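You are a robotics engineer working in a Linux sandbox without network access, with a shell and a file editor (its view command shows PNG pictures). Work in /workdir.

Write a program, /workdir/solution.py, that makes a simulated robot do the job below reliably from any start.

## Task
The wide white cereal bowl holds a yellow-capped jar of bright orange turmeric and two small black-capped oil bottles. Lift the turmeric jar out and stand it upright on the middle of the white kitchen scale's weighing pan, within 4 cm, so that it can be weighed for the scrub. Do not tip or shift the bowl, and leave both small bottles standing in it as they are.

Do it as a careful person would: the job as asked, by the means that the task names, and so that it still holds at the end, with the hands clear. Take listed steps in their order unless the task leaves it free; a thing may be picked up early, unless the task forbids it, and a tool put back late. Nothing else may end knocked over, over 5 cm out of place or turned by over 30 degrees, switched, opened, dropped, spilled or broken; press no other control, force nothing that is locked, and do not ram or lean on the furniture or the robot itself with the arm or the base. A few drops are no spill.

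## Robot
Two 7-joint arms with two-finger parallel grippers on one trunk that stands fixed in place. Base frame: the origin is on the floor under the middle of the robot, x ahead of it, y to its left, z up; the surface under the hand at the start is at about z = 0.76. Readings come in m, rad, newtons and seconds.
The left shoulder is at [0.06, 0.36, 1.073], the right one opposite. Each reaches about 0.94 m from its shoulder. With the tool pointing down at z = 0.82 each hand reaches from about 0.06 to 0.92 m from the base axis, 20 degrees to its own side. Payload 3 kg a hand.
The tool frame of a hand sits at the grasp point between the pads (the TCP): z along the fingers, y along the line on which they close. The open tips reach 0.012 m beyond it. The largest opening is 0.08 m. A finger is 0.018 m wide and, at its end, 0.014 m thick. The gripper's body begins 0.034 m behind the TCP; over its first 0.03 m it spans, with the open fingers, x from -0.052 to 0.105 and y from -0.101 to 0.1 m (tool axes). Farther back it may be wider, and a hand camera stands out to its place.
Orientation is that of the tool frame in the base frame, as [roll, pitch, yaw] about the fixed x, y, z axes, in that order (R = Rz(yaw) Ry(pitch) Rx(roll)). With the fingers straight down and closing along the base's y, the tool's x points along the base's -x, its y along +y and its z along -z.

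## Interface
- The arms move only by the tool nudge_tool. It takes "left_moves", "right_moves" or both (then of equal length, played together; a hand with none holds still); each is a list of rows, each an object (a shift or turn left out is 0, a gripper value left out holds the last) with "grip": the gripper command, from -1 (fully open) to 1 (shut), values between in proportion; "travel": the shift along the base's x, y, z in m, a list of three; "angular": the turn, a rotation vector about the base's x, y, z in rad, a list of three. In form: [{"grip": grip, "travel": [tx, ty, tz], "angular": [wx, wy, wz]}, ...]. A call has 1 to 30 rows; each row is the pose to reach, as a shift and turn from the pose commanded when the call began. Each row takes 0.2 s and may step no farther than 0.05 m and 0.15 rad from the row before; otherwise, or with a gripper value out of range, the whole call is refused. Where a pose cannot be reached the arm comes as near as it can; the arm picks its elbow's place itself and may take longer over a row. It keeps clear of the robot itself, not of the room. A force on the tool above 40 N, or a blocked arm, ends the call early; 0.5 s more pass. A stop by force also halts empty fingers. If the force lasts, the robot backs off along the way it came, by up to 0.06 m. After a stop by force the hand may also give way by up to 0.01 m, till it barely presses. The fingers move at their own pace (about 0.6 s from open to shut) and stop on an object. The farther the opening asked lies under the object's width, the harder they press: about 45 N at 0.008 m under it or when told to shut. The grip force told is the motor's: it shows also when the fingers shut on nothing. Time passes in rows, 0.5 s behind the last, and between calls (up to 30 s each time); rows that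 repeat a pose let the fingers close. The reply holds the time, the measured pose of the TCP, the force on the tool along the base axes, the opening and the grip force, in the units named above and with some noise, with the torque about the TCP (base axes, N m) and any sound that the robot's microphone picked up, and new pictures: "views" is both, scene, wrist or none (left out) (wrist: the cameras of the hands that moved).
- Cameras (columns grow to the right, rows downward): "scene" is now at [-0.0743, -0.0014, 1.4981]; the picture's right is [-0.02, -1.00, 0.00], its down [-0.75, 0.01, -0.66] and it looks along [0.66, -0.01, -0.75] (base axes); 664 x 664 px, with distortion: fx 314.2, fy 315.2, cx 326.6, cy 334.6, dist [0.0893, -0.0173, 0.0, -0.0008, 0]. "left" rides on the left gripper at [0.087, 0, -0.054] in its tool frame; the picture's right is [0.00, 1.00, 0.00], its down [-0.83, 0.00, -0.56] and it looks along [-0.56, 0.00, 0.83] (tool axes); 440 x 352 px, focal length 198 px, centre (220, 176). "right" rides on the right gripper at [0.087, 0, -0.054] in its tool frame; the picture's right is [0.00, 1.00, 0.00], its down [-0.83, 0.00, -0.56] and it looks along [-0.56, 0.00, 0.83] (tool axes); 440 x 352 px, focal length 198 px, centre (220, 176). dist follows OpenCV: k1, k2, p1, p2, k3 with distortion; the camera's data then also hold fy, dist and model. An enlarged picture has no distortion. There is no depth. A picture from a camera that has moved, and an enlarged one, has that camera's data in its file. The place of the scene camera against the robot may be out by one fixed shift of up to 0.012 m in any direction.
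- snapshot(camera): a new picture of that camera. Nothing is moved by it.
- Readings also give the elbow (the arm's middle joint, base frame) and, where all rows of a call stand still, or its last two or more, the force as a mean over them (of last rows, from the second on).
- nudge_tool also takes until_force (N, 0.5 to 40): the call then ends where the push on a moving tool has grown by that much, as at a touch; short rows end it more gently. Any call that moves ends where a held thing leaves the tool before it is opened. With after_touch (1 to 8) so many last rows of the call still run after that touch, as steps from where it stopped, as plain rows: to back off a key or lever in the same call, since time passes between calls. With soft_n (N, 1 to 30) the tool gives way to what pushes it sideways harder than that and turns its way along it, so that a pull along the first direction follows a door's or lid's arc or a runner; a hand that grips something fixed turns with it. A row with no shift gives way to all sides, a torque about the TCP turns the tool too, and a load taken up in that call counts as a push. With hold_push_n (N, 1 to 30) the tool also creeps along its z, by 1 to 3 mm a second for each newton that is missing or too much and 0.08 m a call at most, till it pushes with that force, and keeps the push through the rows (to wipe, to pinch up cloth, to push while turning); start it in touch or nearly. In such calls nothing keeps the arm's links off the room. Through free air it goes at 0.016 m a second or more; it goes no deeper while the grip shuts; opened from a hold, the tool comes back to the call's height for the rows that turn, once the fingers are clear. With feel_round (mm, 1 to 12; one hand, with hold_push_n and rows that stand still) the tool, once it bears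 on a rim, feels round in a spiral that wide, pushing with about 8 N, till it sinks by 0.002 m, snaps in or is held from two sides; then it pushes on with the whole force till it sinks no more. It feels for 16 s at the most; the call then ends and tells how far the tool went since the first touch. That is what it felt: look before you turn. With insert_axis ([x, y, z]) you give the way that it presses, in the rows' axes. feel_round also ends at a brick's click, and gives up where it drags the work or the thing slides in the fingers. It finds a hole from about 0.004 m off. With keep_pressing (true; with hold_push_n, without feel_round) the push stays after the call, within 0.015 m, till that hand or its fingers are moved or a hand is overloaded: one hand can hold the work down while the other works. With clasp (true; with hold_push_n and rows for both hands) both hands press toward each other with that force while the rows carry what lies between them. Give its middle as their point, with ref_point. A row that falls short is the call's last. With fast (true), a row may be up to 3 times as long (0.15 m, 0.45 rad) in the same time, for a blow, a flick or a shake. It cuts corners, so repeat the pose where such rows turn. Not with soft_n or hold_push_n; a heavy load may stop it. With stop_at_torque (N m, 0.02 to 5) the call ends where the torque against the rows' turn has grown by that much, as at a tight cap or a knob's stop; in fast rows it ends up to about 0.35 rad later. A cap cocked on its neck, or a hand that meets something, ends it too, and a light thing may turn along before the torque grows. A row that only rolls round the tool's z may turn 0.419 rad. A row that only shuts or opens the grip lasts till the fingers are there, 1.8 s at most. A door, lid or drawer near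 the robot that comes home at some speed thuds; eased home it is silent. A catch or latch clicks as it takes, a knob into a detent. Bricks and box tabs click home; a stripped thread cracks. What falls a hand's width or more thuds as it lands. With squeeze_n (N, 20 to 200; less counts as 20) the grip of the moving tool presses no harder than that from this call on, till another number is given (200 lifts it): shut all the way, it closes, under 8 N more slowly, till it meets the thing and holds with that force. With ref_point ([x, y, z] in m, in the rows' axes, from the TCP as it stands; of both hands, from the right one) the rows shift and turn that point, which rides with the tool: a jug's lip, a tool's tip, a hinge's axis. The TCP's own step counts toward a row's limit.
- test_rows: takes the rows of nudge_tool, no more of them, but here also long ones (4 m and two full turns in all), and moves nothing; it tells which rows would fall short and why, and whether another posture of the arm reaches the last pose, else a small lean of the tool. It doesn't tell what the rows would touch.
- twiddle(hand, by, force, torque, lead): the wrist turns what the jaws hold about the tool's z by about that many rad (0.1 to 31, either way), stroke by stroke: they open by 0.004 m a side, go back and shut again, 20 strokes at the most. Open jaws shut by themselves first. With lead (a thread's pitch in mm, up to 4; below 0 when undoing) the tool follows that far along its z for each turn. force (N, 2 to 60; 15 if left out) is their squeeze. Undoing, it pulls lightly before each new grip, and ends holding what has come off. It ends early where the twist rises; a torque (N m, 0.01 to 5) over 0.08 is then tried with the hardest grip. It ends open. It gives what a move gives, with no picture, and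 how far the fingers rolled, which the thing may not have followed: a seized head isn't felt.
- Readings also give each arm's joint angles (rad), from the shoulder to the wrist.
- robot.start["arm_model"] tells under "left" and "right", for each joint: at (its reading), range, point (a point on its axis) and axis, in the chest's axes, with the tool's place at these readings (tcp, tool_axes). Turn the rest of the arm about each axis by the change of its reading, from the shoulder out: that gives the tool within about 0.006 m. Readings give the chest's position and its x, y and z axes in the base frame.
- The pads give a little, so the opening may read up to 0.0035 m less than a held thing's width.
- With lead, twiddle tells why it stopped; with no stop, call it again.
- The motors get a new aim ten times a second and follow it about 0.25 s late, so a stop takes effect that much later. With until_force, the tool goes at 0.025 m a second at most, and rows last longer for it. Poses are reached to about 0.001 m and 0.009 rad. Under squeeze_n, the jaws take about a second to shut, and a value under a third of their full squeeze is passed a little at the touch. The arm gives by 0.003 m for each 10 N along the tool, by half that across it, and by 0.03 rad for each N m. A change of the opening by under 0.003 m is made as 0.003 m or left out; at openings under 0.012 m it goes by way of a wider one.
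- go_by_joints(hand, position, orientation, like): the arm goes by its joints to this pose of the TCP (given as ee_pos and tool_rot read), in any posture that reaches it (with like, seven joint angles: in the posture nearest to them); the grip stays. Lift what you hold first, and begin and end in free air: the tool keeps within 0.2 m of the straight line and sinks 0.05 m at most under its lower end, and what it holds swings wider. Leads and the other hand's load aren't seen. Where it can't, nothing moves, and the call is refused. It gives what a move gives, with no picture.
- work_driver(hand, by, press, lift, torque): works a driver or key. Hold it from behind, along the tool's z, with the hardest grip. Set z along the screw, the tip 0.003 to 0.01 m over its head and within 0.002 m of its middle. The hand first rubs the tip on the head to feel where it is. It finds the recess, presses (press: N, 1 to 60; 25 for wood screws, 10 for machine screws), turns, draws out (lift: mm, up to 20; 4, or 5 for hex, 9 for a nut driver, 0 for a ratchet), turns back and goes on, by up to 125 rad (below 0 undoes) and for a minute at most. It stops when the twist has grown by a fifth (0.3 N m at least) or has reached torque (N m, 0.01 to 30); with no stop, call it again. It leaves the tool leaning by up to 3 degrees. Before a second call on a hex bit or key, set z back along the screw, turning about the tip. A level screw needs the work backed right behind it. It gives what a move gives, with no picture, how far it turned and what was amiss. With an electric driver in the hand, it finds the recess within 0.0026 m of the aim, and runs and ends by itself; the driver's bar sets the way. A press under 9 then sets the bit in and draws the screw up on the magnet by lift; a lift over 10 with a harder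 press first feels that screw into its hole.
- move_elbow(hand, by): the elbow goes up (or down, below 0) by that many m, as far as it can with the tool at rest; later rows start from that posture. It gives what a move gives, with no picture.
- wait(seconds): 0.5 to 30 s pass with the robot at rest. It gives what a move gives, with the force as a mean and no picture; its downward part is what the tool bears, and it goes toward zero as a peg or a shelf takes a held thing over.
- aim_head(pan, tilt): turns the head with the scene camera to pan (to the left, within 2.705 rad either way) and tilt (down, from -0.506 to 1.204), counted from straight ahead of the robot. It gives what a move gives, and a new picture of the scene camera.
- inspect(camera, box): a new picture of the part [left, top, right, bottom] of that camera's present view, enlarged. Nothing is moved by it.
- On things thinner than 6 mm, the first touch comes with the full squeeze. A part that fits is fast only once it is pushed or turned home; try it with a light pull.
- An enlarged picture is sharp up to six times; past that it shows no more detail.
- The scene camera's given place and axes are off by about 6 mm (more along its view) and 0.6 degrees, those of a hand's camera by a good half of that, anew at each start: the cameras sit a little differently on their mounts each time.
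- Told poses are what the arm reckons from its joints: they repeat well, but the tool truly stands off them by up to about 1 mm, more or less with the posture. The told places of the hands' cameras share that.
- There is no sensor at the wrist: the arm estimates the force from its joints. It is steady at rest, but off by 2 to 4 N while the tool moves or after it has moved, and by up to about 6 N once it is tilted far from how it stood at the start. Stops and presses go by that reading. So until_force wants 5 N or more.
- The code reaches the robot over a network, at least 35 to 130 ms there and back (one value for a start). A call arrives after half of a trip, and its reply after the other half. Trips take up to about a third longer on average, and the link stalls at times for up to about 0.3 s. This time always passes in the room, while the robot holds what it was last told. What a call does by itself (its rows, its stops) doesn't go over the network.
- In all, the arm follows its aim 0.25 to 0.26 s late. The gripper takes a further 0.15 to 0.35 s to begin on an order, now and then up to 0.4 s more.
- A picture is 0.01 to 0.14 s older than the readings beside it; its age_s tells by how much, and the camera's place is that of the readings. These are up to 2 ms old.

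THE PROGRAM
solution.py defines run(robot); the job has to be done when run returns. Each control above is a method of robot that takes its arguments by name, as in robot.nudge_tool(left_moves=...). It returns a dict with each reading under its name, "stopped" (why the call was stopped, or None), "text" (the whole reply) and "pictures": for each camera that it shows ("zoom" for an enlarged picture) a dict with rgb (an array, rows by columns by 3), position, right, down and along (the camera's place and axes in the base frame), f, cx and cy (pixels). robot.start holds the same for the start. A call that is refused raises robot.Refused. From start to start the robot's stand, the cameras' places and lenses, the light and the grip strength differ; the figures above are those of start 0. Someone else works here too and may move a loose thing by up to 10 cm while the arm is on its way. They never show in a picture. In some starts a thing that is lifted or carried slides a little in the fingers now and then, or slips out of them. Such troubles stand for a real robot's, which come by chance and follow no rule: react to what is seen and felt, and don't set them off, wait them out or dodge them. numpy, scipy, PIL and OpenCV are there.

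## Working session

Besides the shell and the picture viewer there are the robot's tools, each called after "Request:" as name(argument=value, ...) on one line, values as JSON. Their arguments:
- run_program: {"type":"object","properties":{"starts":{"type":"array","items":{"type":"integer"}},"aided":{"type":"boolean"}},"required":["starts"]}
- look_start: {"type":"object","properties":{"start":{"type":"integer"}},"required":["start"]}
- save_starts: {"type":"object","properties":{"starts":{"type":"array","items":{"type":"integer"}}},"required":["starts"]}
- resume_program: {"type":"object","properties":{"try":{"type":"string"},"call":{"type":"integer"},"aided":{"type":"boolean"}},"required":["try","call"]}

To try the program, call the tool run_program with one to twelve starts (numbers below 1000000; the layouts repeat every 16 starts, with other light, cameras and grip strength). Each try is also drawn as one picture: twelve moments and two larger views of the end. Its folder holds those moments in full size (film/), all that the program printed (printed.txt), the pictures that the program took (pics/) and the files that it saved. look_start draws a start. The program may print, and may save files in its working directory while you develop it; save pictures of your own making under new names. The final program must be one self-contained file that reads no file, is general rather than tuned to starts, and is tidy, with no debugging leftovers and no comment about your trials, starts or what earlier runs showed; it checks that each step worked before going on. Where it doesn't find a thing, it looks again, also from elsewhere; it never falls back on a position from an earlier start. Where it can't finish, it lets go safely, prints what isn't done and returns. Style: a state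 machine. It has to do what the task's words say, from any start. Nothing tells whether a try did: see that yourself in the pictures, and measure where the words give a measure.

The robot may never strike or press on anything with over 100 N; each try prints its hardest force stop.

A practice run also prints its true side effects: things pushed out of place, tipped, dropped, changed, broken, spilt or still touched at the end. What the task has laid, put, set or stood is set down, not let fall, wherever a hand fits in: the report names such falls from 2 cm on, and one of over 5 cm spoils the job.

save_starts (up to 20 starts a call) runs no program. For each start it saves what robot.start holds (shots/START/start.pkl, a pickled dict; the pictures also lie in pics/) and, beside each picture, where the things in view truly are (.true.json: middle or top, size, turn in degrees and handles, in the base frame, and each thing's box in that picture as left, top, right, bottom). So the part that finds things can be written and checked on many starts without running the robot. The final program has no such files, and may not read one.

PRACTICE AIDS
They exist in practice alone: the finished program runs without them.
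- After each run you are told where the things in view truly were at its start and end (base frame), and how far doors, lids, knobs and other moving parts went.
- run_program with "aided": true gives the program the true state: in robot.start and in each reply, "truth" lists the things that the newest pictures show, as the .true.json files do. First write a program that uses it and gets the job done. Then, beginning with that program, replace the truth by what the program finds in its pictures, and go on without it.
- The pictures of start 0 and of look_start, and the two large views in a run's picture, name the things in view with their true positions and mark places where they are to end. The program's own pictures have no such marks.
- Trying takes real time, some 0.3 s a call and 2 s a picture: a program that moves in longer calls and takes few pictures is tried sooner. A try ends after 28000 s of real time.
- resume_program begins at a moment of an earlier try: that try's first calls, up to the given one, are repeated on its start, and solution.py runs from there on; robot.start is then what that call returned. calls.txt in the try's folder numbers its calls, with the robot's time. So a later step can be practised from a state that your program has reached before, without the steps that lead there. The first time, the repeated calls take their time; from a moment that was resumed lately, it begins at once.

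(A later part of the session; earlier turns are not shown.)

```bash
cd /workdir; cat > dev/tr.py <<'E'
import pickle,json,sys
for s in map(int,sys.argv[1:]):
    d=pickle.load(open(f'shots/{s}/start.pkl','rb'))
    p=d['pictures']
    print('==',s,d['left_ee_pos'],d['right_ee_pos'],d.get('head pan, tilt'),p['scene']['position'].round(2).tolist(),p['scene']['f'],p['scene']['rgb'].shape,p['left']['f'],p['left'].get('dist'),list(p))
    seen=set()
    for c in ['scene','left','right']:
        for t in json.load(open(f'shots/{s}/pics/000_{c}.true.json'))['things']:
            k=(t['name'],str(t.get('centre')))
            if k in seen: continue
            seen.add(k)
            if any(w in t['name'] for w in ['turm','pan']) and 'button' not in t['name']:
                print('  ',t['name'],t.get('centre',t.get('top')),t.get('yaw'),t.get('tilt'),t.get('foot_top_z'),end='')
    print()
E
python3 dev/tr.py $(seq 0 15); python3 -c "
import pickle
d=pickle.load(open('/workdir/shots/3/start.pkl','rb'));print(d['text'],list(d))"; cat shots/*/pics/*.true.json | grep -o '"name": "[^"]*"' | sort | uniq -c
```

```text
== 0 [0.5473, 0.1741, 0.9964] [0.5897, -0.2585, 1.0677] [-0.016, 0.855] [-0.07, -0.0, 1.5] 314.2 (664, 664, 3) 198.1 None ['scene', 'right', 'left']
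   turmeric jar [0.53, 0.083, 0.82] -90.0 3 [0.769, 0.871]   kitchen scale pan [0.743, -0.175, 0.778] -90.0 None None
== 1 [0.5744, 0.264, 1.073] [0.6064, -0.2461, 1.0053] [0.077, 0.712] [-0.07, 0.01, 1.51] 234.9 (664, 664, 3) 198.1 None ['scene', 'right', 'left']
   turmeric jar [0.48, 0.133, 0.82] -90.0 3 [0.769, 0.871]   kitchen scale pan [0.693, -0.125, 0.778] -90.0 None None
== 2 [0.6036, 0.2465, 0.9903] [0.5894, -0.2511, 1.0738] [-0.016, 0.805] [-0.07, -0.0, 1.5] 330.4 (664, 664, 3) 198.1 None ['scene', 'right', 'left']
   turmeric jar [0.53, 0.133, 0.82] -90.0 3 [0.769, 0.871]   kitchen scale pan [0.743, -0.125, 0.778] -90.0 None None
== 3 [0.4882, 0.2103, 1.0554] [0.6065, -0.2493, 0.9843] None [-0.72, 1.15, 2.09] 887.2 (664, 664, 3) 198.1 None ['scene', 'right', 'left']
   turmeric jar [0.53, 0.083, 0.82] -90.0 3 [0.769, 0.871]   kitchen scale pan [0.743, -0.175, 0.778] -90.0 None None
== 4 [0.4942, 0.2256, 0.9841] [0.5715, -0.1998, 1.0224] [0.154, 0.836] [-0.07, 0.01, 1.5] 246.5 (664, 664, 3) 198.1 None ['scene', 'right', 'left']
   turmeric jar [0.48, 0.133, 0.82] -90.0 3 [0.769, 0.871]   kitchen scale pan [0.693, -0.125, 0.778] -90.0 None None
== 5 [0.5618, 0.2633, 1.0089] [0.5144, -0.2563, 1.0079] None [-0.07, 0.75, 1.57] 887.2 (664, 664, 3) 198.1 None ['scene', 'right', 'left']
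   turmeric jar [0.53, 0.134, 0.82] -90.0 3 [0.769, 0.871]   kitchen scale pan [0.743, -0.125, 0.778] -90.0 None None
== 6 [0.6146, 0.1535, 1.0691] [0.4862, -0.2625, 1.0601] [-0.108, 0.726] [-0.07, -0.01, 1.51] 304.4 (664, 664, 3) 198.1 None ['scene', 'right', 'left']
   turmeric jar [0.53, 0.083, 0.82] -90.0 3 [0.769, 0.871]   kitchen scale pan [0.743, -0.175, 0.778] -90.0 None None
== 7 [0.5961, 0.1932, 1.0519] [0.4903, -0.2306, 1.0473] None [0.1, 0.56, 1.34] 871.7 (664, 664, 3) 198.1 None ['scene', 'right', 'left']
   turmeric jar [0.48, 0.133, 0.82] -90.0 3 [0.769, 0.871]   kitchen scale pan [0.693, -0.125, 0.778] -90.0 None None
== 8 [0.4912, 0.1617, 1.0747] [0.5159, -0.2538, 1.0355] None [0.12, 0.53, 1.33] 887.2 (664, 664, 3) 198.1 None ['scene', 'right', 'left']
   turmeric jar [0.53, 0.133, 0.82] -90.0 3 [0.769, 0.871]   kitchen scale pan [0.743, -0.125, 0.778] -90.0 None None
== 9 [0.6288, 0.2413, 1.0172] [0.5987, -0.3589, 1.052] [-0.164, 0.939] [-0.08, -0.01, 1.49] 298.2 (664, 664, 3) 198.1 None ['scene', 'right', 'left']
   turmeric jar [0.53, 0.083, 0.82] -90.0 3 [0.769, 0.871]   kitchen scale pan [0.743, -0.175, 0.778] -90.0 None None
== 10 [0.5281, 0.2532, 1.0102] [0.5548, -0.1969, 1.0096] [-0.002, 0.869] [-0.08, -0.0, 1.5] 291.7 (664, 664, 3) 198.1 None ['scene', 'right', 'left']
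   turmeric jar [0.48, 0.133, 0.82] -90.0 3 [0.769, 0.871]   kitchen scale pan [0.693, -0.125, 0.778] -90.0 None None
== 11 [0.4809, 0.2573, 1.078] [0.6055, -0.231, 0.9901] None [-0.26, 0.62, 1.52] 887.2 (664, 664, 3) 198.1 None ['scene', 'right', 'left']
   turmeric jar [0.53, 0.133, 0.82] -90.0 3 [0.769, 0.871]   kitchen scale pan [0.743, -0.125, 0.778] -90.0 None None
== 12 [0.4873, 0.2508, 0.9875] [0.5063, -0.2199, 1.0864] None [-0.22, 0.67, 1.52] 887.2 (664, 664, 3) 198.1 None ['scene', 'right', 'left']
   turmeric jar [0.53, 0.133, 0.82] -90.0 3 [0.769, 0.871]   kitchen scale pan [0.743, -0.125, 0.778] -90.0 None None
== 13 [0.4851, 0.2155, 1.0212] [0.6261, -0.263, 1.0585] [0.183, 1.007] [-0.09, 0.01, 1.49] 236.0 (664, 664, 3) 198.1 None ['scene', 'right', 'left']
   turmeric jar [0.53, 0.133, 0.82] -90.0 3 [0.769, 0.871]   kitchen scale pan [0.743, -0.125, 0.778] -90.0 None None
== 14 [0.6435, 0.2525, 1.0899] [0.5916, -0.3183, 1.0208] None [-0.01, 0.75, 1.55] 887.2 (664, 664, 3) 198.1 None ['scene', 'right', 'left']
   turmeric jar [0.53, 0.134, 0.82] -90.0 3 [0.769, 0.871]   kitchen scale pan [0.743, -0.125, 0.778] -90.0 None None
== 15 [0.4613, 0.2507, 1.075] [0.4934, -0.214, 1.0808] None [-0.23, 0.63, 1.55] 887.2 (664, 664, 3) 198.1 None ['scene', 'right', 'left']
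   turmeric jar [0.53, 0.133, 0.82] -90.0 3 [0.769, 0.871]   kitchen scale pan [0.743, -0.125, 0.778] -90.0 None None
time_s: 0.0
left_ee_pos: [0.4882, 0.2103, 1.0554]
left_tool_rot: [-3.141, 0.0, -3.142]
left_contact_force: [0.0, 0.0, 0.0]
left_moment: [0.0, 0.0, 0.0]
left_width: 0.08
left_grasp_force: 0.0
left_joint angles: [0.187, -0.265, 0.143, 2.402, 0.044, 1.004, 0.3]
left_elbow: [0.0541, 0.349, 1.3988]
right_ee_pos: [0.6065, -0.2493, 0.9843]
right_tool_rot: [-3.141, 0.0, -3.141]
right_contact_force: [0.0, 0.0, 0.0]
right_moment: [0.0, 0.0, 0.0]
right_width: 0.08
right_grasp_force: 0.1
right_joint angles: [0.119, 0.131, 0.082, 2.142, -0.014, 0.871, 0.209]
right_elbow: [0.1811, -0.339, 1.376]
chest position: [-0.0001, -0.0, 1.0729]
chest axes: [[1.0, -0.0002, 0.0], [0.0002, 1.0, 0.0], [0.0, 0.0, 1.0]] ['stopped', 'text', 'time_s', 'left_ee_pos', 'left_tool_rot', 'left_contact_force', 'left_moment', 'left_width', 'left_grasp_force', 'left_joint angles', 'left_elbow', 'right_ee_pos', 'right_tool_rot', 'right_contact_force', 'right_moment', 'right_width', 'right_grasp_force', 'right_joint angles', 'right_elbow', 'chest position', 'chest axes', 'pictures', 'arm_model']
     48 "name": "cereal bowl"
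     39 "name": "honey bottle"
     48 "name": "kitchen scale pan"
     48 "name": "kitchen scale tare button"
     48 "name": "kitchen scale"
     48 "name": "large measuring spoon"
     48 "name": "lavender oil bottle"
    144 "name": "lid"
     45 "name": "medium measuring spoon"
     48 "name": "mixing spatula"
     45 "name": "quilted glass jar"
     45 "name": "small measuring spoon"
     48 "name": "tea tree oil bottle"
     48 "name": "turmeric jar"
```

Request:
look_start(start=3)

```text
time_s: 0.0
left_ee_pos: [0.4882, 0.2103, 1.0554]
left_tool_rot: [-3.141, 0.0, -3.142]
left_contact_force: [0.0, 0.0, 0.0]
left_moment: [0.0, 0.0, 0.0]
left_width: 0.08
left_grasp_force: 0.0
left_joint angles: [0.187, -0.265, 0.143, 2.402, 0.044, 1.004, 0.3]
left_elbow: [0.0541, 0.349, 1.3988]
right_ee_pos: [0.6065, -0.2493, 0.9843]
right_tool_rot: [-3.141, 0.0, -3.141]
right_contact_force: [0.0, 0.0, 0.0]
right_moment: [0.0, 0.0, 0.0]
right_width: 0.08
right_grasp_force: 0.1
right_joint angles: [0.119, 0.131, 0.082, 2.142, -0.014, 0.871, 0.209]
right_elbow: [0.1811, -0.339, 1.376]
chest position: [-0.0001, -0.0, 1.0729]
chest axes: [[1.0, -0.0002, 0.0], [0.0002, 1.0, 0.0], [0.0, 0.0, 1.0]]
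pictures: runs/002_start3/pics/000_scene.png, runs/002_start3/pics/000_right.png, runs/002_start3/pics/000_left.png
```

View /workdir/runs/002_start3/pics/000_scene.png

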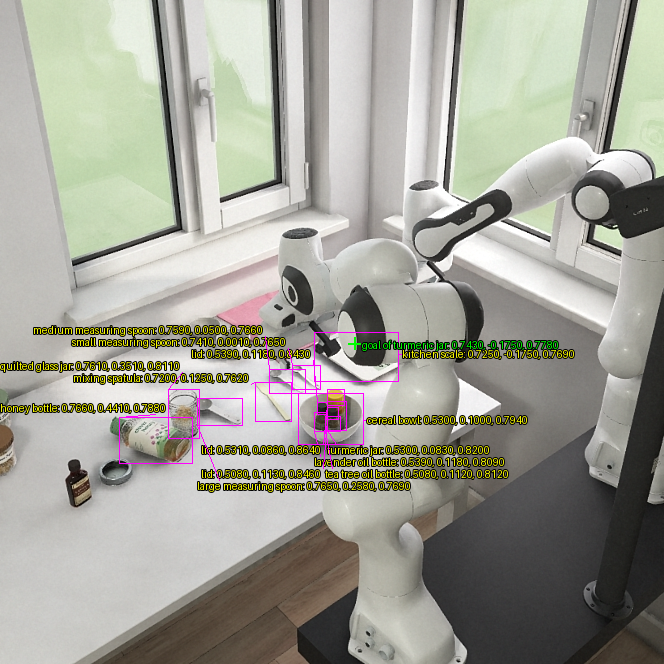

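View /workdir/shots/8/pics/000_scene.png

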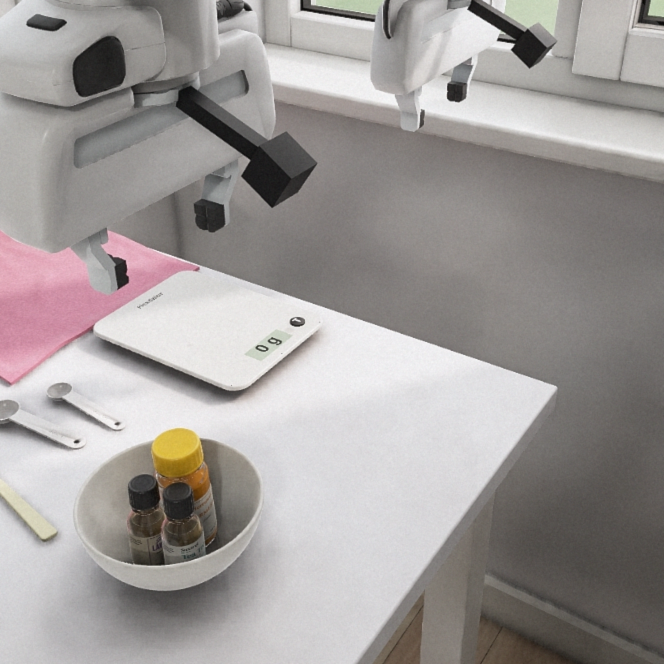

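```bash
cd /workdir; cat > solution.py <<'E'
import numpy as np, pickle
from scipy.spatial.transform import Rotation as Rot
DOWN=Rot.from_euler('xyz',[np.pi,0,np.pi])
def down(yaw): return Rot.from_euler('z',yaw,degrees=True)*DOWN
class R:
    def __init__(s,robot): s.r=robot; s.last=robot.start; s.log=[robot.start]
    def pose(s,h): return np.array(s.last[h+'_ee_pos']),Rot.from_euler('xyz',s.last[h+'_tool_rot'])
    def call(s,name,**kw):
        r=getattr(s.r,name)(**kw); s.log.append(r)
        if 'right_ee_pos' in r: s.last=r
        return r
    def move(s,goals,step=0.04,grip=None,**kw):
        d={}
        for h,(p,q) in goals.items():
            p0,q0=s.pose(h); d[h]=(np.array(p)-p0,(q*q0.inv()).as_rotvec())
        n=max(1,int(np.ceil(max(max(np.linalg.norm(a)/step,np.linalg.norm(b)/0.14) for a,b in d.values()))))
        rows={h+'_moves':[dict(travel=(a*i/n).tolist(),angular=(b*i/n).tolist(),**({} if grip is None else {'grip':grip})) for i in range(1,n+1)] for h,(a,b) in d.items()}
        r=s.call('nudge_tool',**rows,**kw)
        print(r['time_s'],r['stopped'],r['right_ee_pos'],r['right_tool_rot'],r['right_contact_force'],r['right_width'],r['right_grasp_force'],r['right_joint angles'])
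        for t in r.get('truth',[]):
            if t['name'] in('turmeric jar','kitchen scale pan'): print('    ',t)
        return r
def find(r,n): return [t for t in r['truth'] if t['name']==n]
def run(robot):
    s=R(robot)
    print(type(robot.start['truth']))
    cap=[t for t in find(robot.start,'lid') if t['size'][0]>0.03][0]
    c=np.array(cap['centre']); pan=np.array(find(robot.start,'kitchen scale pan')[0]['top'])
    r=s.call('inspect',camera='right',box=[160,60,380,236]); print(r['text'],list(r),{k:getattr(v,'shape',v) for k,v in r['pictures']['zoom'].items()})
    s.move({'left':([0.45,0.48,1.08],down(-65))},views='both')
    s.move({'right':(c+[0,-0.08,0.12],down(104))},views='both')
    s.call('inspect',camera='right',box=[110,88,330,264])
    s.call('inspect',camera='left',box=[110,88,330,264])
    r=s.move({'right':(c+[0,0,0.05],down(104))},views='both')
    cap=[t for t in find(r,'lid') if t['size'][0]>0.03][0]
    c=np.array(cap['centre'])
    s.move({'right':(c+[0,0,0.05],down(104))})
    s.call('inspect',camera='right',box=[0,0,440,352])
    s.move({'right':(c+[0,0,-0.002],down(104))},step=0.01,views='both',until_force=8)
    r=s.move({'right':(c+[0,0,-0.002],down(104))},grip=1,views='both'); print(r['text'])
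    s.move({'right':(c+[0,0,0.11],down(104))},step=0.012,views='both')
    s.call('inspect',camera='right',box=[0,0,440,352])
    s.call('inspect',camera='left',box=[110,130,330,306])
    r=s.move({'right':([pan[0],pan[1],c[2]+0.11],down(104))},step=0.025,views='both')
    pan=np.array(find(r,'kitchen scale pan')[0]['top'])
    s.move({'right':(pan+[0,0,0.115],down(104))},step=0.02,views='both')
    r=s.move({'right':(pan+[0,0,0.08],down(104))},step=0.003,until_force=6,views='both'); print(r['text'])
    s.move({'right':s.pose('right')},grip=-1,views='both')
    s.move({'right':(pan+[0,0,0.2],down(104))},step=0.02,views='both')
    s.call('inspect',camera='right',box=[0,0,440,352])
E
```

```text
(no output)
```

Request:
run_program(starts=[8], aided=true)

```text
start 8: the program ran to its end; ended at 25 s after 19 calls; force stops 0; side effects: none; picture: runs/003_start8/film.png
truly, at the start (base frame, m): turmeric jar middle [0.53, 0.133, 0.82], turned -90.0 degrees; kitchen scale pan top [0.743, -0.125, 0.778], turned -90.0 degrees; cereal bowl middle [0.53, 0.15, 0.794], turned -90.0 degrees; lavender oil bottle middle [0.539, 0.168, 0.809], turned -87.0 degrees; tea tree oil bottle middle [0.508, 0.162, 0.812], turned -95.0 degrees; lid middle [0.531, 0.136, 0.864], turned -90.0 degrees; lid middle [0.508, 0.163, 0.846], turned -95.0 degrees; lid middle [0.539, 0.168, 0.843], turned -87.0 degrees; kitchen scale tare button middle [0.639, -0.18, 0.779], slid to -0.0 (shut 0.0, open 0.002); kitchen scale middle [0.725, -0.125, 0.769], turned -90.0 degrees; mixing spatula middle [0.72, 0.175, 0.762], turned -12.0 degrees; small measuring spoon middle [0.741, 0.051, 0.765], turned -2.0 degrees; medium measuring spoon middle [0.759, 0.1, 0.766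], turned 7.0 degrees; large measuring spoon middle [0.765, 0.308, 0.769], turned 20.0 degrees
truly, at the end (base frame, m): turmeric jar middle [0.741, -0.13, 0.828], turned -90.0 degrees; kitchen scale pan top [0.743, -0.125, 0.778], turned -90.0 degrees; cereal bowl middle [0.53, 0.15, 0.794], turned -90.0 degrees; lavender oil bottle middle [0.539, 0.167, 0.808], turned -86.0 degrees; tea tree oil bottle middle [0.513, 0.149, 0.808], turned -100.0 degrees; lid middle [0.741, -0.13, 0.872], turned -90.0 degrees; kitchen scale middle [0.725, -0.125, 0.769], turned -90.0 degrees; kitchen scale tare button middle [0.639, -0.18, 0.779], slid to -0.0 (shut 0.0, open 0.002); small measuring spoon middle [0.741, 0.051, 0.765], turned -2.0 degrees; medium measuring spoon middle [0.759, 0.1, 0.766], turned 7.0 degrees; face cloth middle [0.994, -0.094, 0.763], its own corners [[0.839, 0.064, 0.763], [0.836, -0.238, 0.763], [1.14, -0.246, 0.763], [1.142, 0.056, 0.763]], 100% lying open; mixing spatula middle [0.72, 0.175, 0.762], turned -12.0 degrees; lid middle [0.539, 0.167, 0.843], turned -86.0 degrees; lid middle [0.513, 0.149, 0.842], turned -100.0 degrees; ramekin middle [0.965, 0.12, 0.783], turned -90.0 degrees; honey bottle middle [0.766, 0.491, 0.788], turned -66.0 degrees
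truly, parts that move: kitchen scale tare button slides from 0 (shut) to 2 (open) mm: -0 at the start, -0 to -0 on the way, -0 at the end
urmeric jar', 'centre': [0.742, -0.126, 0.85], 'size': [0.043, 0.043, 0.1], 'yaw': -90.0, 'tilt': 3, 'foot_top_z': [0.799, 0.902]}
     {'name': 'kitchen scale pan', 'top': [0.743, -0.125, 0.778], 'size': [0.146, 0.14], 'yaw': -90.0}
21.8 stopped in row 10 (right hand): the force on the tool changed by as much as was asked; the commanded pose now lies on the row's line, as far along as the tool got [0.743, -0.1254, 0.8718] [-3.14, 0.0, -1.325] [0.0, 0.9, -0.9] 0.0392 31.3 [0.14, 0.778, 0.246, 1.454, -0.216, 0.932, -1.372]
     {'name': 'turmeric jar', 'centre': [0.742, -0.127, 0.829], 'size': [0.043, 0.043, 0.1], 'yaw': -90.0, 'tilt': 3, 'foot_top_z': [0.777, 0.88]}
     {'name': 'kitchen scale pan', 'top': [0.743, -0.125, 0.778], 'size': [0.146, 0.14], 'yaw': -90.0}
time_s: 21.8
left_ee_pos: [0.45, 0.4802, 1.0804]
left_tool_rot: [-3.142, 0.003, 2.009]
left_contact_force: [0.4, 0.5, 0.6]
left_moment: [-0.11, 0.13, 0.2]
left_width: 0.08
left_grasp_force: 0.0
left_joint angles: [0.192, -0.483, -0.452, 2.487, -0.225, 1.105, -1.244]
left_elbow: [-0.0131, 0.411, 1.3872]
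right_ee_pos: [0.743, -0.1254, 0.8718]
right_tool_rot: [-3.14, 0.0, -1.325]
right_contact_force: [0.0, 0.9, -0.9]
right_moment: [-0.15, 0.02, 0.17]
right_width: 0.0392
right_grasp_force: 31.3
right_joint angles: [0.14, 0.778, 0.246, 1.454, -0.216, 0.932, -1.372]
right_elbow: [0.3329, -0.3008, 1.242]
right joints allow a turn about the tool's z of: [3.84, -2.443]
chest position: [0.0001, 0.0001, 1.073]
chest axes: [[1.0, 0.0, 0.0], [0.0, 1.0, 0.0001], [0.0, -0.0001, 1.0]]
stopped in row 10 (right hand): the force on the tool changed by as much as was asked; the commanded pose now lies on the row's line, as far along as the tool got
23.4 None [0.7432, -0.1252, 0.8717] [3.136, -0.002, -1.325] [-0.9, -0.3, 0.0] 0.08 0.1 [0.141, 0.784, 0.246, 1.443, -0.215, 0.946, -1.372]
     {'name': 'turmeric jar', 'centre': [0.741, -0.13, 0.828], 'size': [0.043, 0.043, 0.1], 'yaw': -90.0, 'tilt': 0, 'foot_top_z': [0.778, 0.878]}
     {'name': 'kitchen scale pan', 'top': [0.743, -0.125, 0.778], 'size': [0.146, 0.14], 'yaw': -90.0}
25.2 None [0.7427, -0.1251, 0.9776] [-3.138, 0.002, -1.325] [-0.8, -0.1, -1.1] 0.08 0.1 [0.126, 0.644, 0.276, 1.401, -0.182, 1.117, -1.391]
     {'name': 'turmeric jar', 'centre': [0.741, -0.13, 0.828], 'size': [0.043, 0.043, 0.1], 'yaw': -90.0, 'tilt': 0, 'foot_top_z': [0.778, 0.878]}
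     {'name': 'kitchen scale pan', 'top': [0.743, -0.125, 0.778], 'size': [0.146, 0.14], 'yaw': -90.0}
```

View /workdir/runs/003_start8/film.png

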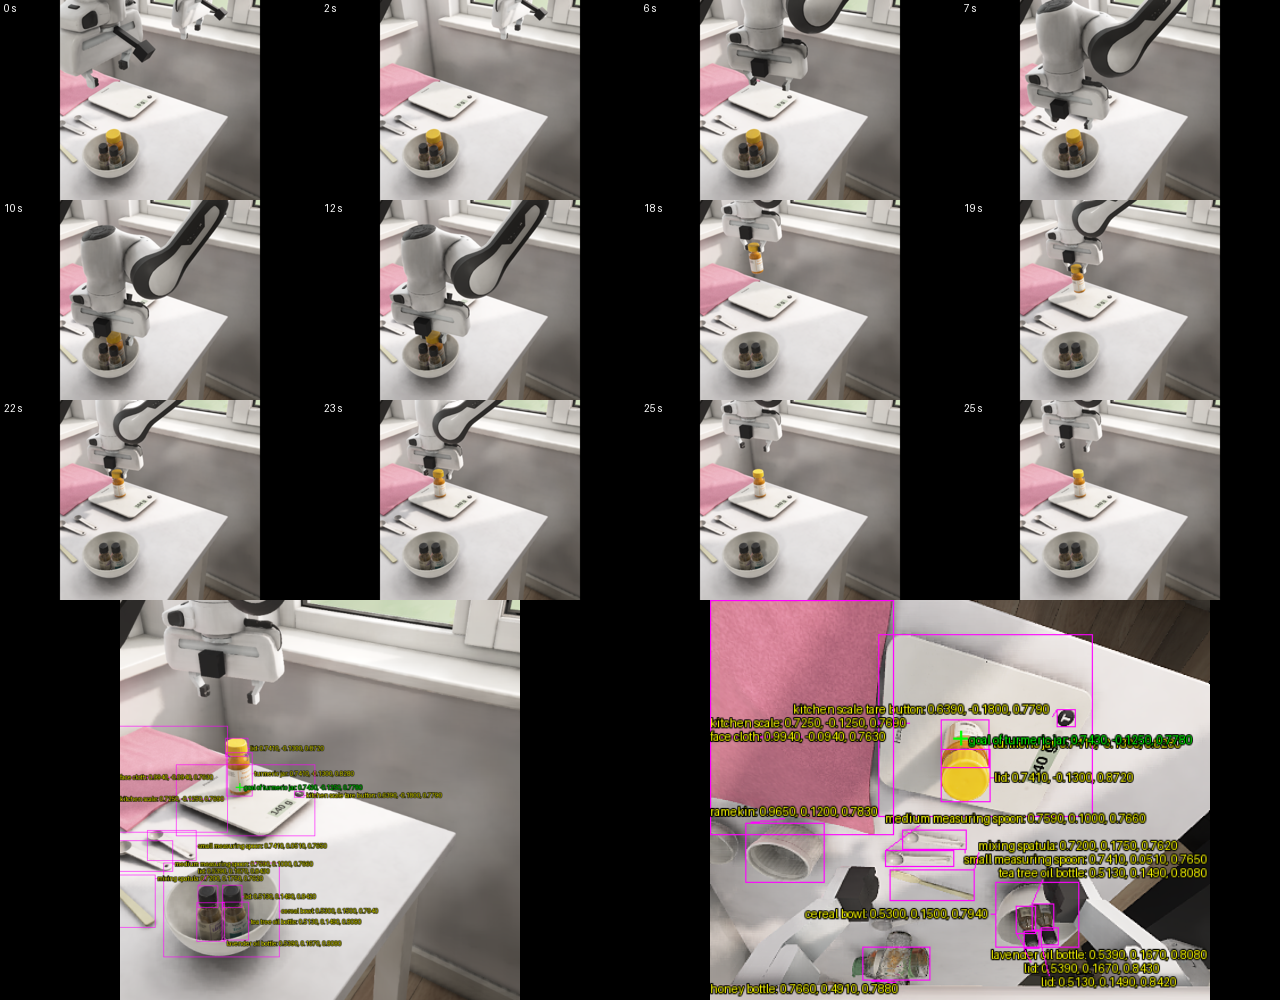

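```bash
cd /workdir/runs/003_start8; ls . pics film | tr '\n' ' '; cut -c1-150 calls.txt; grep -v -e '^left_' -e '^right_' -e pan -e chest printed.txt | cut -c1-700 | head -30
```

```text
.: calls.txt film film.png pics printed.txt solution.py  film: 00_0s.png 01_2s.png 02_6s.png 03_7s.png 04_10s.png 05_12s.png 06_18s.png 07_19s.png 08_22s.png 09_23s.png 10_25s.png 11_25s.png  pics: 000_left.json 000_left.png 000_right.json 000_right.png 000_scene.json 000_scene.png 001_zoom.json 001_zoom.png 002_left.json 002_left.png 002_scene.json 002_scene.png 003_right.json 003_right.png 003_scene.json 003_scene.png 004_zoom.json 004_zoom.png 005_zoom.json 005_zoom.png 006_right.json 006_right.png 006_scene.json 006_scene.png 008_zoom.json 008_zoom.png 009_right.json 009_right.png 009_scene.json 009_scene.png 010_right.json 010_right.png 010_scene.json 010_scene.png 011_right.json 011_right.png 011_scene.json 011_scene.png 012_zoom.json 012_zoom.png 013_zoom.json 013_zoom.png 014_right.json 014_right.png 014_scene.json 014_scene.png 015_right.json 015_right.png 015_scene.json 015_scene.png 016_right.json 016_right.png 016_scene.json 016_scene.png 017_right.json 017_right.png 017_scene.json 017_scene.png 018_right.json 018_right.png 018_scene.json 018_scene.png 019_zoom.json 019_zoom.png 1 0.1 s inspect
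2 2.4 s nudge_tool
3 5.6 s nudge_tool
4 5.6 s inspect
5 5.7 s inspect
6 6.8 s nudge_tool
7 7.6 s nudge_tool
8 7.6 s inspect
9 10.3 s nudge_tool
10 11.6 s nudge_tool
11 14.1 s nudge_tool
12 14.2 s inspect
13 14.2 s inspect
14 17.6 s nudge_tool
15 19.2 s nudge_tool
16 21.8 s nudge_tool
17 23.4 s nudge_tool
18 25.2 s nudge_tool
19 25.3 s inspect
<class 'list'>
2.00 times; it has an f, cx and cy of its own ['stopped', 'text', '2.00 times; it has an f, cx and cy of its own', 'truth', 'pictures'] {'position': (3,), 'right': (3,), 'down': (3,), 'along': (3,), 'f': 396.2, 'cx': 120.0, 'cy': 232.0, 'age_s': 0.023, 'rgb': (352, 440, 3)}
2.4 None [0.5158, -0.2539, 1.0355] [3.14, 0.0, 3.14] [-0.3, 0.9, -0.7] 0.08 0.1 [0.112, -0.195, 0.115, 2.388, 0.03, 0.949, 0.209]
     {'name': 'turmeric jar', 'centre': [0.53, 0.133, 0.82], 'size': [0.043, 0.043, 0.1], 'yaw': -90.0, 'tilt': 3, 'foot_top_z': [0.769, 0.871]}
5.6 None [0.5308, 0.0563, 0.9847] [3.138, 0.002, -1.325] [-0.3, 0.7, 0.4] 0.08 0.0 [0.382, 0.349, 0.374, 1.855, -0.148, 0.969, -0.997]
     {'name': 'turmeric jar', 'centre': [0.53, 0.133, 0.82], 'size': [0.043, 0.043, 0.1], 'yaw': -90.0, 'tilt': 3, 'foot_top_z': [0.769, 0.871]}
6.8 None [0.5313, 0.135, 0.9134] [-3.14, -0.002, -1.328] [-0.5, 0.2, -0.1] 0.08 0.1 [0.517, 0.611, 0.349, 1.648, -0.251, 0.927, -0.855]
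     {'name': 'turmeric jar', 'centre': [0.53, 0.133, 0.82], 'size': [0.043, 0.043, 0.1], 'yaw': -90.0, 'tilt': 3, 'foot_top_z': [0.769, 0.871]}
7.6 None [0.5309, 0.1368, 0.9142] [-3.14, 0.0, -1.328] [-0.1, -0.4, -0.8] 0.08 0.0 [0.517, 0.611, 0.349, 1.646, -0.251, 0.927, -0.853]
     {'name': 'turmeric jar', 'centre': [0.53, 0.133, 0.82], 'size': [0.043, 0.043, 0.1], 'yaw': -90.0, 'tilt': 3, 'foot_top_z': [0.769, 0.871]}
10.3 None [0.5311, 0.1365, 0.8609] [-3.14, 0.0, -1.328] [-0.2, 0.5, 0.0] 0.08 0.0 [0.532, 0.695, 0.326, 1.655, -0.283, 0.838, -0.836]
     {'name': 'turmeric jar', 'centre': [0.53, 0.133, 0.82], 'size': [0.043, 0.043, 0.1], 'yaw': -90.0, 'tilt': 3, 'foot_top_z': [0.769, 0.871]}
11.6 None [0.5308, 0.1354, 0.8625] [-3.138, -0.002, -1.319] [-0.3, -1.1, -0.1] 0.0392 30.9 [0.529, 0.689, 0.328, 1.66, -0.284, 0.838, -0.845]
     {'name': 'turmeric jar', 'centre': [0.531, 0.134, 0.819], 'size': [0.043, 0.043, 0.1], 'yaw': -90.0, 'tilt': 3, 'foot_top_z': [0.768, 0.871]}
time_s: 11.6
right joints allow a turn about the tool's z of: [3.491, -3.142]
14.1 None [0.5312, 0.1364, 0.9744] [3.137, -0.004, -1.328] [-0.2, 1.0, -1.3] 0.0392 30.9 [0.501, 0.539, 0.375, 1.599, -0.218, 1.051, -0.874]
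     {'name': 'turmeric jar', 'centre': [0.531, 0.135, 0.931], 'size': [0.043, 0.043, 0.1], 'yaw': -90.0, 'tilt': 4, 'foot_top_z': [0.88, 0.983]}
17.6 None [0.7434, -0.1255, 0.9738] [3.142, 0.009, -1.332] [-0.9, 0.9, -1.6] 0.0392 31.2 [0.127, 0.653, 0.271, 1.395, -0.173, 1.115, -1.389]
     {'name': 'turmeric jar', 'centre': [0.743, -0.127, 0.931], 'size': [0.043, 0.043, 0.1], 'yaw': -90.0, 'tilt': 3, 'foot_top_z': [0.879, 0.982]}
19.2 None [0.7425, -0.1241, 0.8934] [-3.138, -0.002, -1.325] [-0.3, 0.4, -1.0] 0.0392 31.2 [0.138, 0.747, 0.251, 1.452, -0.209, 0.967, -1.372]
     {'name': 'turmeric jar', 'centre': [0.742, -0.126, 0.85], 'size': [0.043, 0.043, 0.1], 'yaw': -90.0, 'tilt': 3, 'foot_top_z': [0.799, 0.902]}
21.8 stopped in row 10 (right hand): the force on the tool changed by as much as was asked; the commanded pose now lies on the row's line, as far along as the tool got [0.743, -0.1254, 0.8718] [-3.14, 0.0, -1.325] [0.0, 0.9, -0.9] 0.0392 31.3 [0.14, 0.778, 0.246, 1.454, -0.216, 0.932, -1.372]
     {'name': 'turmeric jar', 'centre': [0.742, -0.127, 0.829], 'size': [0.043, 0.043, 0.1], 'yaw': -90.0, 'tilt': 3, 'foot_top_z': [0.777, 0.88]}
time_s: 21.8
right joints allow a turn about the tool's z of: [3.84, -2.443]
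stopped in row 10 (right hand): the force on the tool changed by as much as was asked; the commanded pose now lies on the row's line, as far along as the tool got
23.4 None [0.7432, -0.1252, 0.8717] [3.136, -0.002, -1.325] [-0.9, -0.3, 0.0] 0.08 0.1 [0.141, 0.784, 0.246, 1.443, -0.215, 0.946, -1.372]
     {'name': 'turmeric jar', 'centre': [0.741, -0.13, 0.828], 'size': [0.043, 0.043, 0.1], 'yaw': -90.0, 'tilt': 0, 'foot_top_z': [0.778, 0.878]}
25.2 None [0.7427, -0.1251, 0.9776] [-3.138, 0.002, -1.325] [-0.8, -0.1, -1.1] 0.08 0.1 [0.126, 0.644, 0.276, 1.401, -0.182, 1.117, -1.391]
```

```bash
cd /workdir; cat > dev/mos.py <<'E'
import sys,cv2,numpy as np
out=sys.argv[1]; n=int(sys.argv[2]); ims=[]
for f in sys.argv[3:]:
    im=cv2.imread(f); k=min(440/im.shape[1],352/im.shape[0]); im=cv2.resize(im,None,fx=k,fy=k,interpolation=cv2.INTER_AREA)
    c=np.zeros((352,440,3),np.uint8); c[:im.shape[0],:im.shape[1]]=im
    p=f.split('/'); cv2.putText(c,(p[-3][:16]+' ' if len(p)>2 else '')+p[-1][:-4],(3,14),0,0.45,(0,0,255),1); ims.append(c)
while len(ims)%n: ims.append(np.zeros_like(ims[0]))
cv2.imwrite(out,np.vstack([np.hstack(ims[i:i+n]) for i in range(0,len(ims),n)]))
E
P=runs/003_start8/pics; python3 dev/mos.py dev/m.png 4 $P/001_zoom.png $P/002_left.png $P/003_right.png $P/004_zoom.png $P/005_zoom.png $P/006_right.png $P/009_right.png $P/010_right.png $P/011_right.png $P/013_zoom.png $P/014_right.png $P/015_right.png
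```

```text
(no output)
```

View /workdir/dev/m.png

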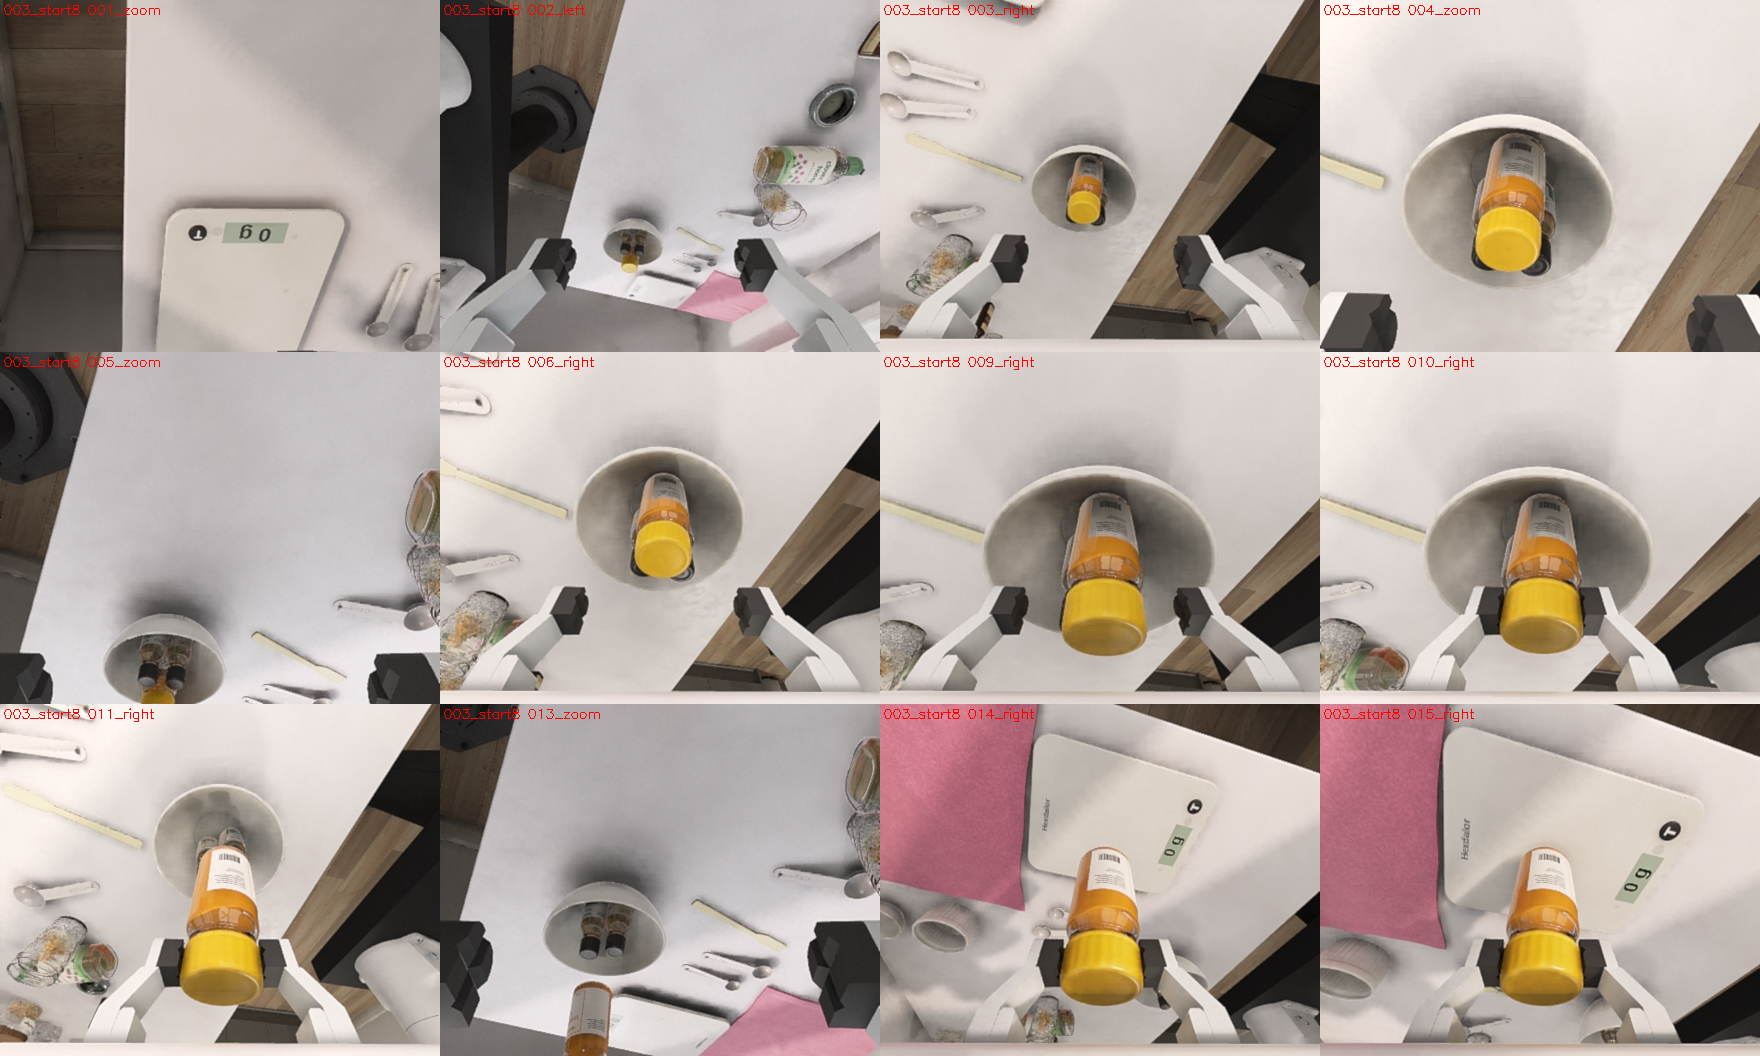

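```bash
cd /workdir; cat > solution.py <<'E'
import numpy as np, pickle
from scipy.spatial.transform import Rotation as Rot
DOWN=Rot.from_euler('xyz',[np.pi,0,np.pi])
def down(yaw): return Rot.from_euler('z',yaw,degrees=True)*DOWN
class R:
    def __init__(s,robot): s.r=robot; s.last=robot.start; s.f=open('log.txt','w'); s.prev={}
    def pose(s,h): return np.array(s.last[h+'_ee_pos']),Rot.from_euler('xyz',s.last[h+'_tool_rot'])
    def call(s,name,**kw):
        r=getattr(s.r,name)(**kw)
        if 'right_ee_pos' in r: s.last=r
        return r
    def move(s,tag,goals,step=0.04,grip=None,**kw):
        d={}
        for h,(p,q) in goals.items():
            p0,q0=s.pose(h); d[h]=(np.array(p)-p0,(q*q0.inv()).as_rotvec())
        n=max(1,int(np.ceil(max(max(np.linalg.norm(a)/step,np.linalg.norm(b)/0.14) for a,b in d.values()))))
        rows={h+'_moves':[dict(travel=(a*i/n).tolist(),angular=(b*i/n).tolist(),**({} if grip is None else {'grip':grip})) for i in range(1,n+1)] for h,(a,b) in d.items()}
        r=s.call('nudge_tool',**rows,**kw)
        j=find(r,'turmeric jar')
        print(tag,r['time_s'],r['stopped'],r['right_ee_pos'],r['right_contact_force'],r['right_width'],r['right_grasp_force'],'jar',[((np.array(t['centre'])-r['right_ee_pos']).round(3).tolist(),t['tilt']) for t in j],file=s.f)
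        for t in r['truth']:
            n=t['name']
            if n in('lid','turmeric jar') or 'centre' not in t: continue
            if n in s.prev and np.linalg.norm(np.array(t['centre'])-s.prev[n])>0.0015: print('     MOVED',n,(np.array(t['centre'])-s.prev[n]).round(3),t.get('yaw'),t.get('tilt'),file=s.f); s.prev[n]=t['centre']
            s.prev.setdefault(n,t['centre'])
        s.f.flush()
        return r
def find(r,n): return [t for t in r['truth'] if t['name']==n]
def capof(r): return np.array([t for t in find(r,'lid') if t['size'][0]>0.03][0]['centre'])
def run(robot):
    s=R(robot)
    for t in robot.start['truth']: s.prev[t['name']]=t.get('centre')
    r=s.move('park',{'left':([0.45,0.48,1.08],down(-65))}); c=capof(r)
    r=s.move('view',{'right':(c+[0,-0.08,0.12],down(104))}); c=capof(r)
    r=s.move('hover',{'right':(c+[0,0,0.05],down(104))}); c=capof(r)
    r=s.move('hover',{'right':(c+[0,0,0.04],down(104))}); c=capof(r)
    s.move('down',{'right':(c+[0,0,-0.002],down(104))},step=0.01,until_force=8)
    r=s.move('shut',{'right':(c+[0,0,-0.002],down(104))},grip=1)
    for z in (0.01,0.03,0.05,0.07,0.11):
        s.move('lift',{'right':(c+[0,0,z],down(104))},step=0.006)
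    pan=np.array(find(r,'kitchen scale pan')[0]['top'])
    r=s.move('carry',{'right':([(pan[0]+c[0])/2,(pan[1]+c[1])/2,c[2]+0.09],down(104))},step=0.025)
    r=s.move('carry',{'right':([pan[0],pan[1],c[2]+0.07],down(104))},step=0.025)
    pan=np.array(find(r,'kitchen scale pan')[0]['top'])
    s.move('lower',{'right':(pan+[0,0,0.12],down(104))},step=0.02)
    r=s.move('touch',{'right':(pan+[0,0,0.08],down(104))},step=0.003,until_force=6)
    s.move('open',{'right':s.pose('right')},grip=-1)
    s.move('up',{'right':(pan+[0,0,0.2],down(104))},step=0.02)
E
cp solution.py dev/probe1.py
```

```text
(no output)
```

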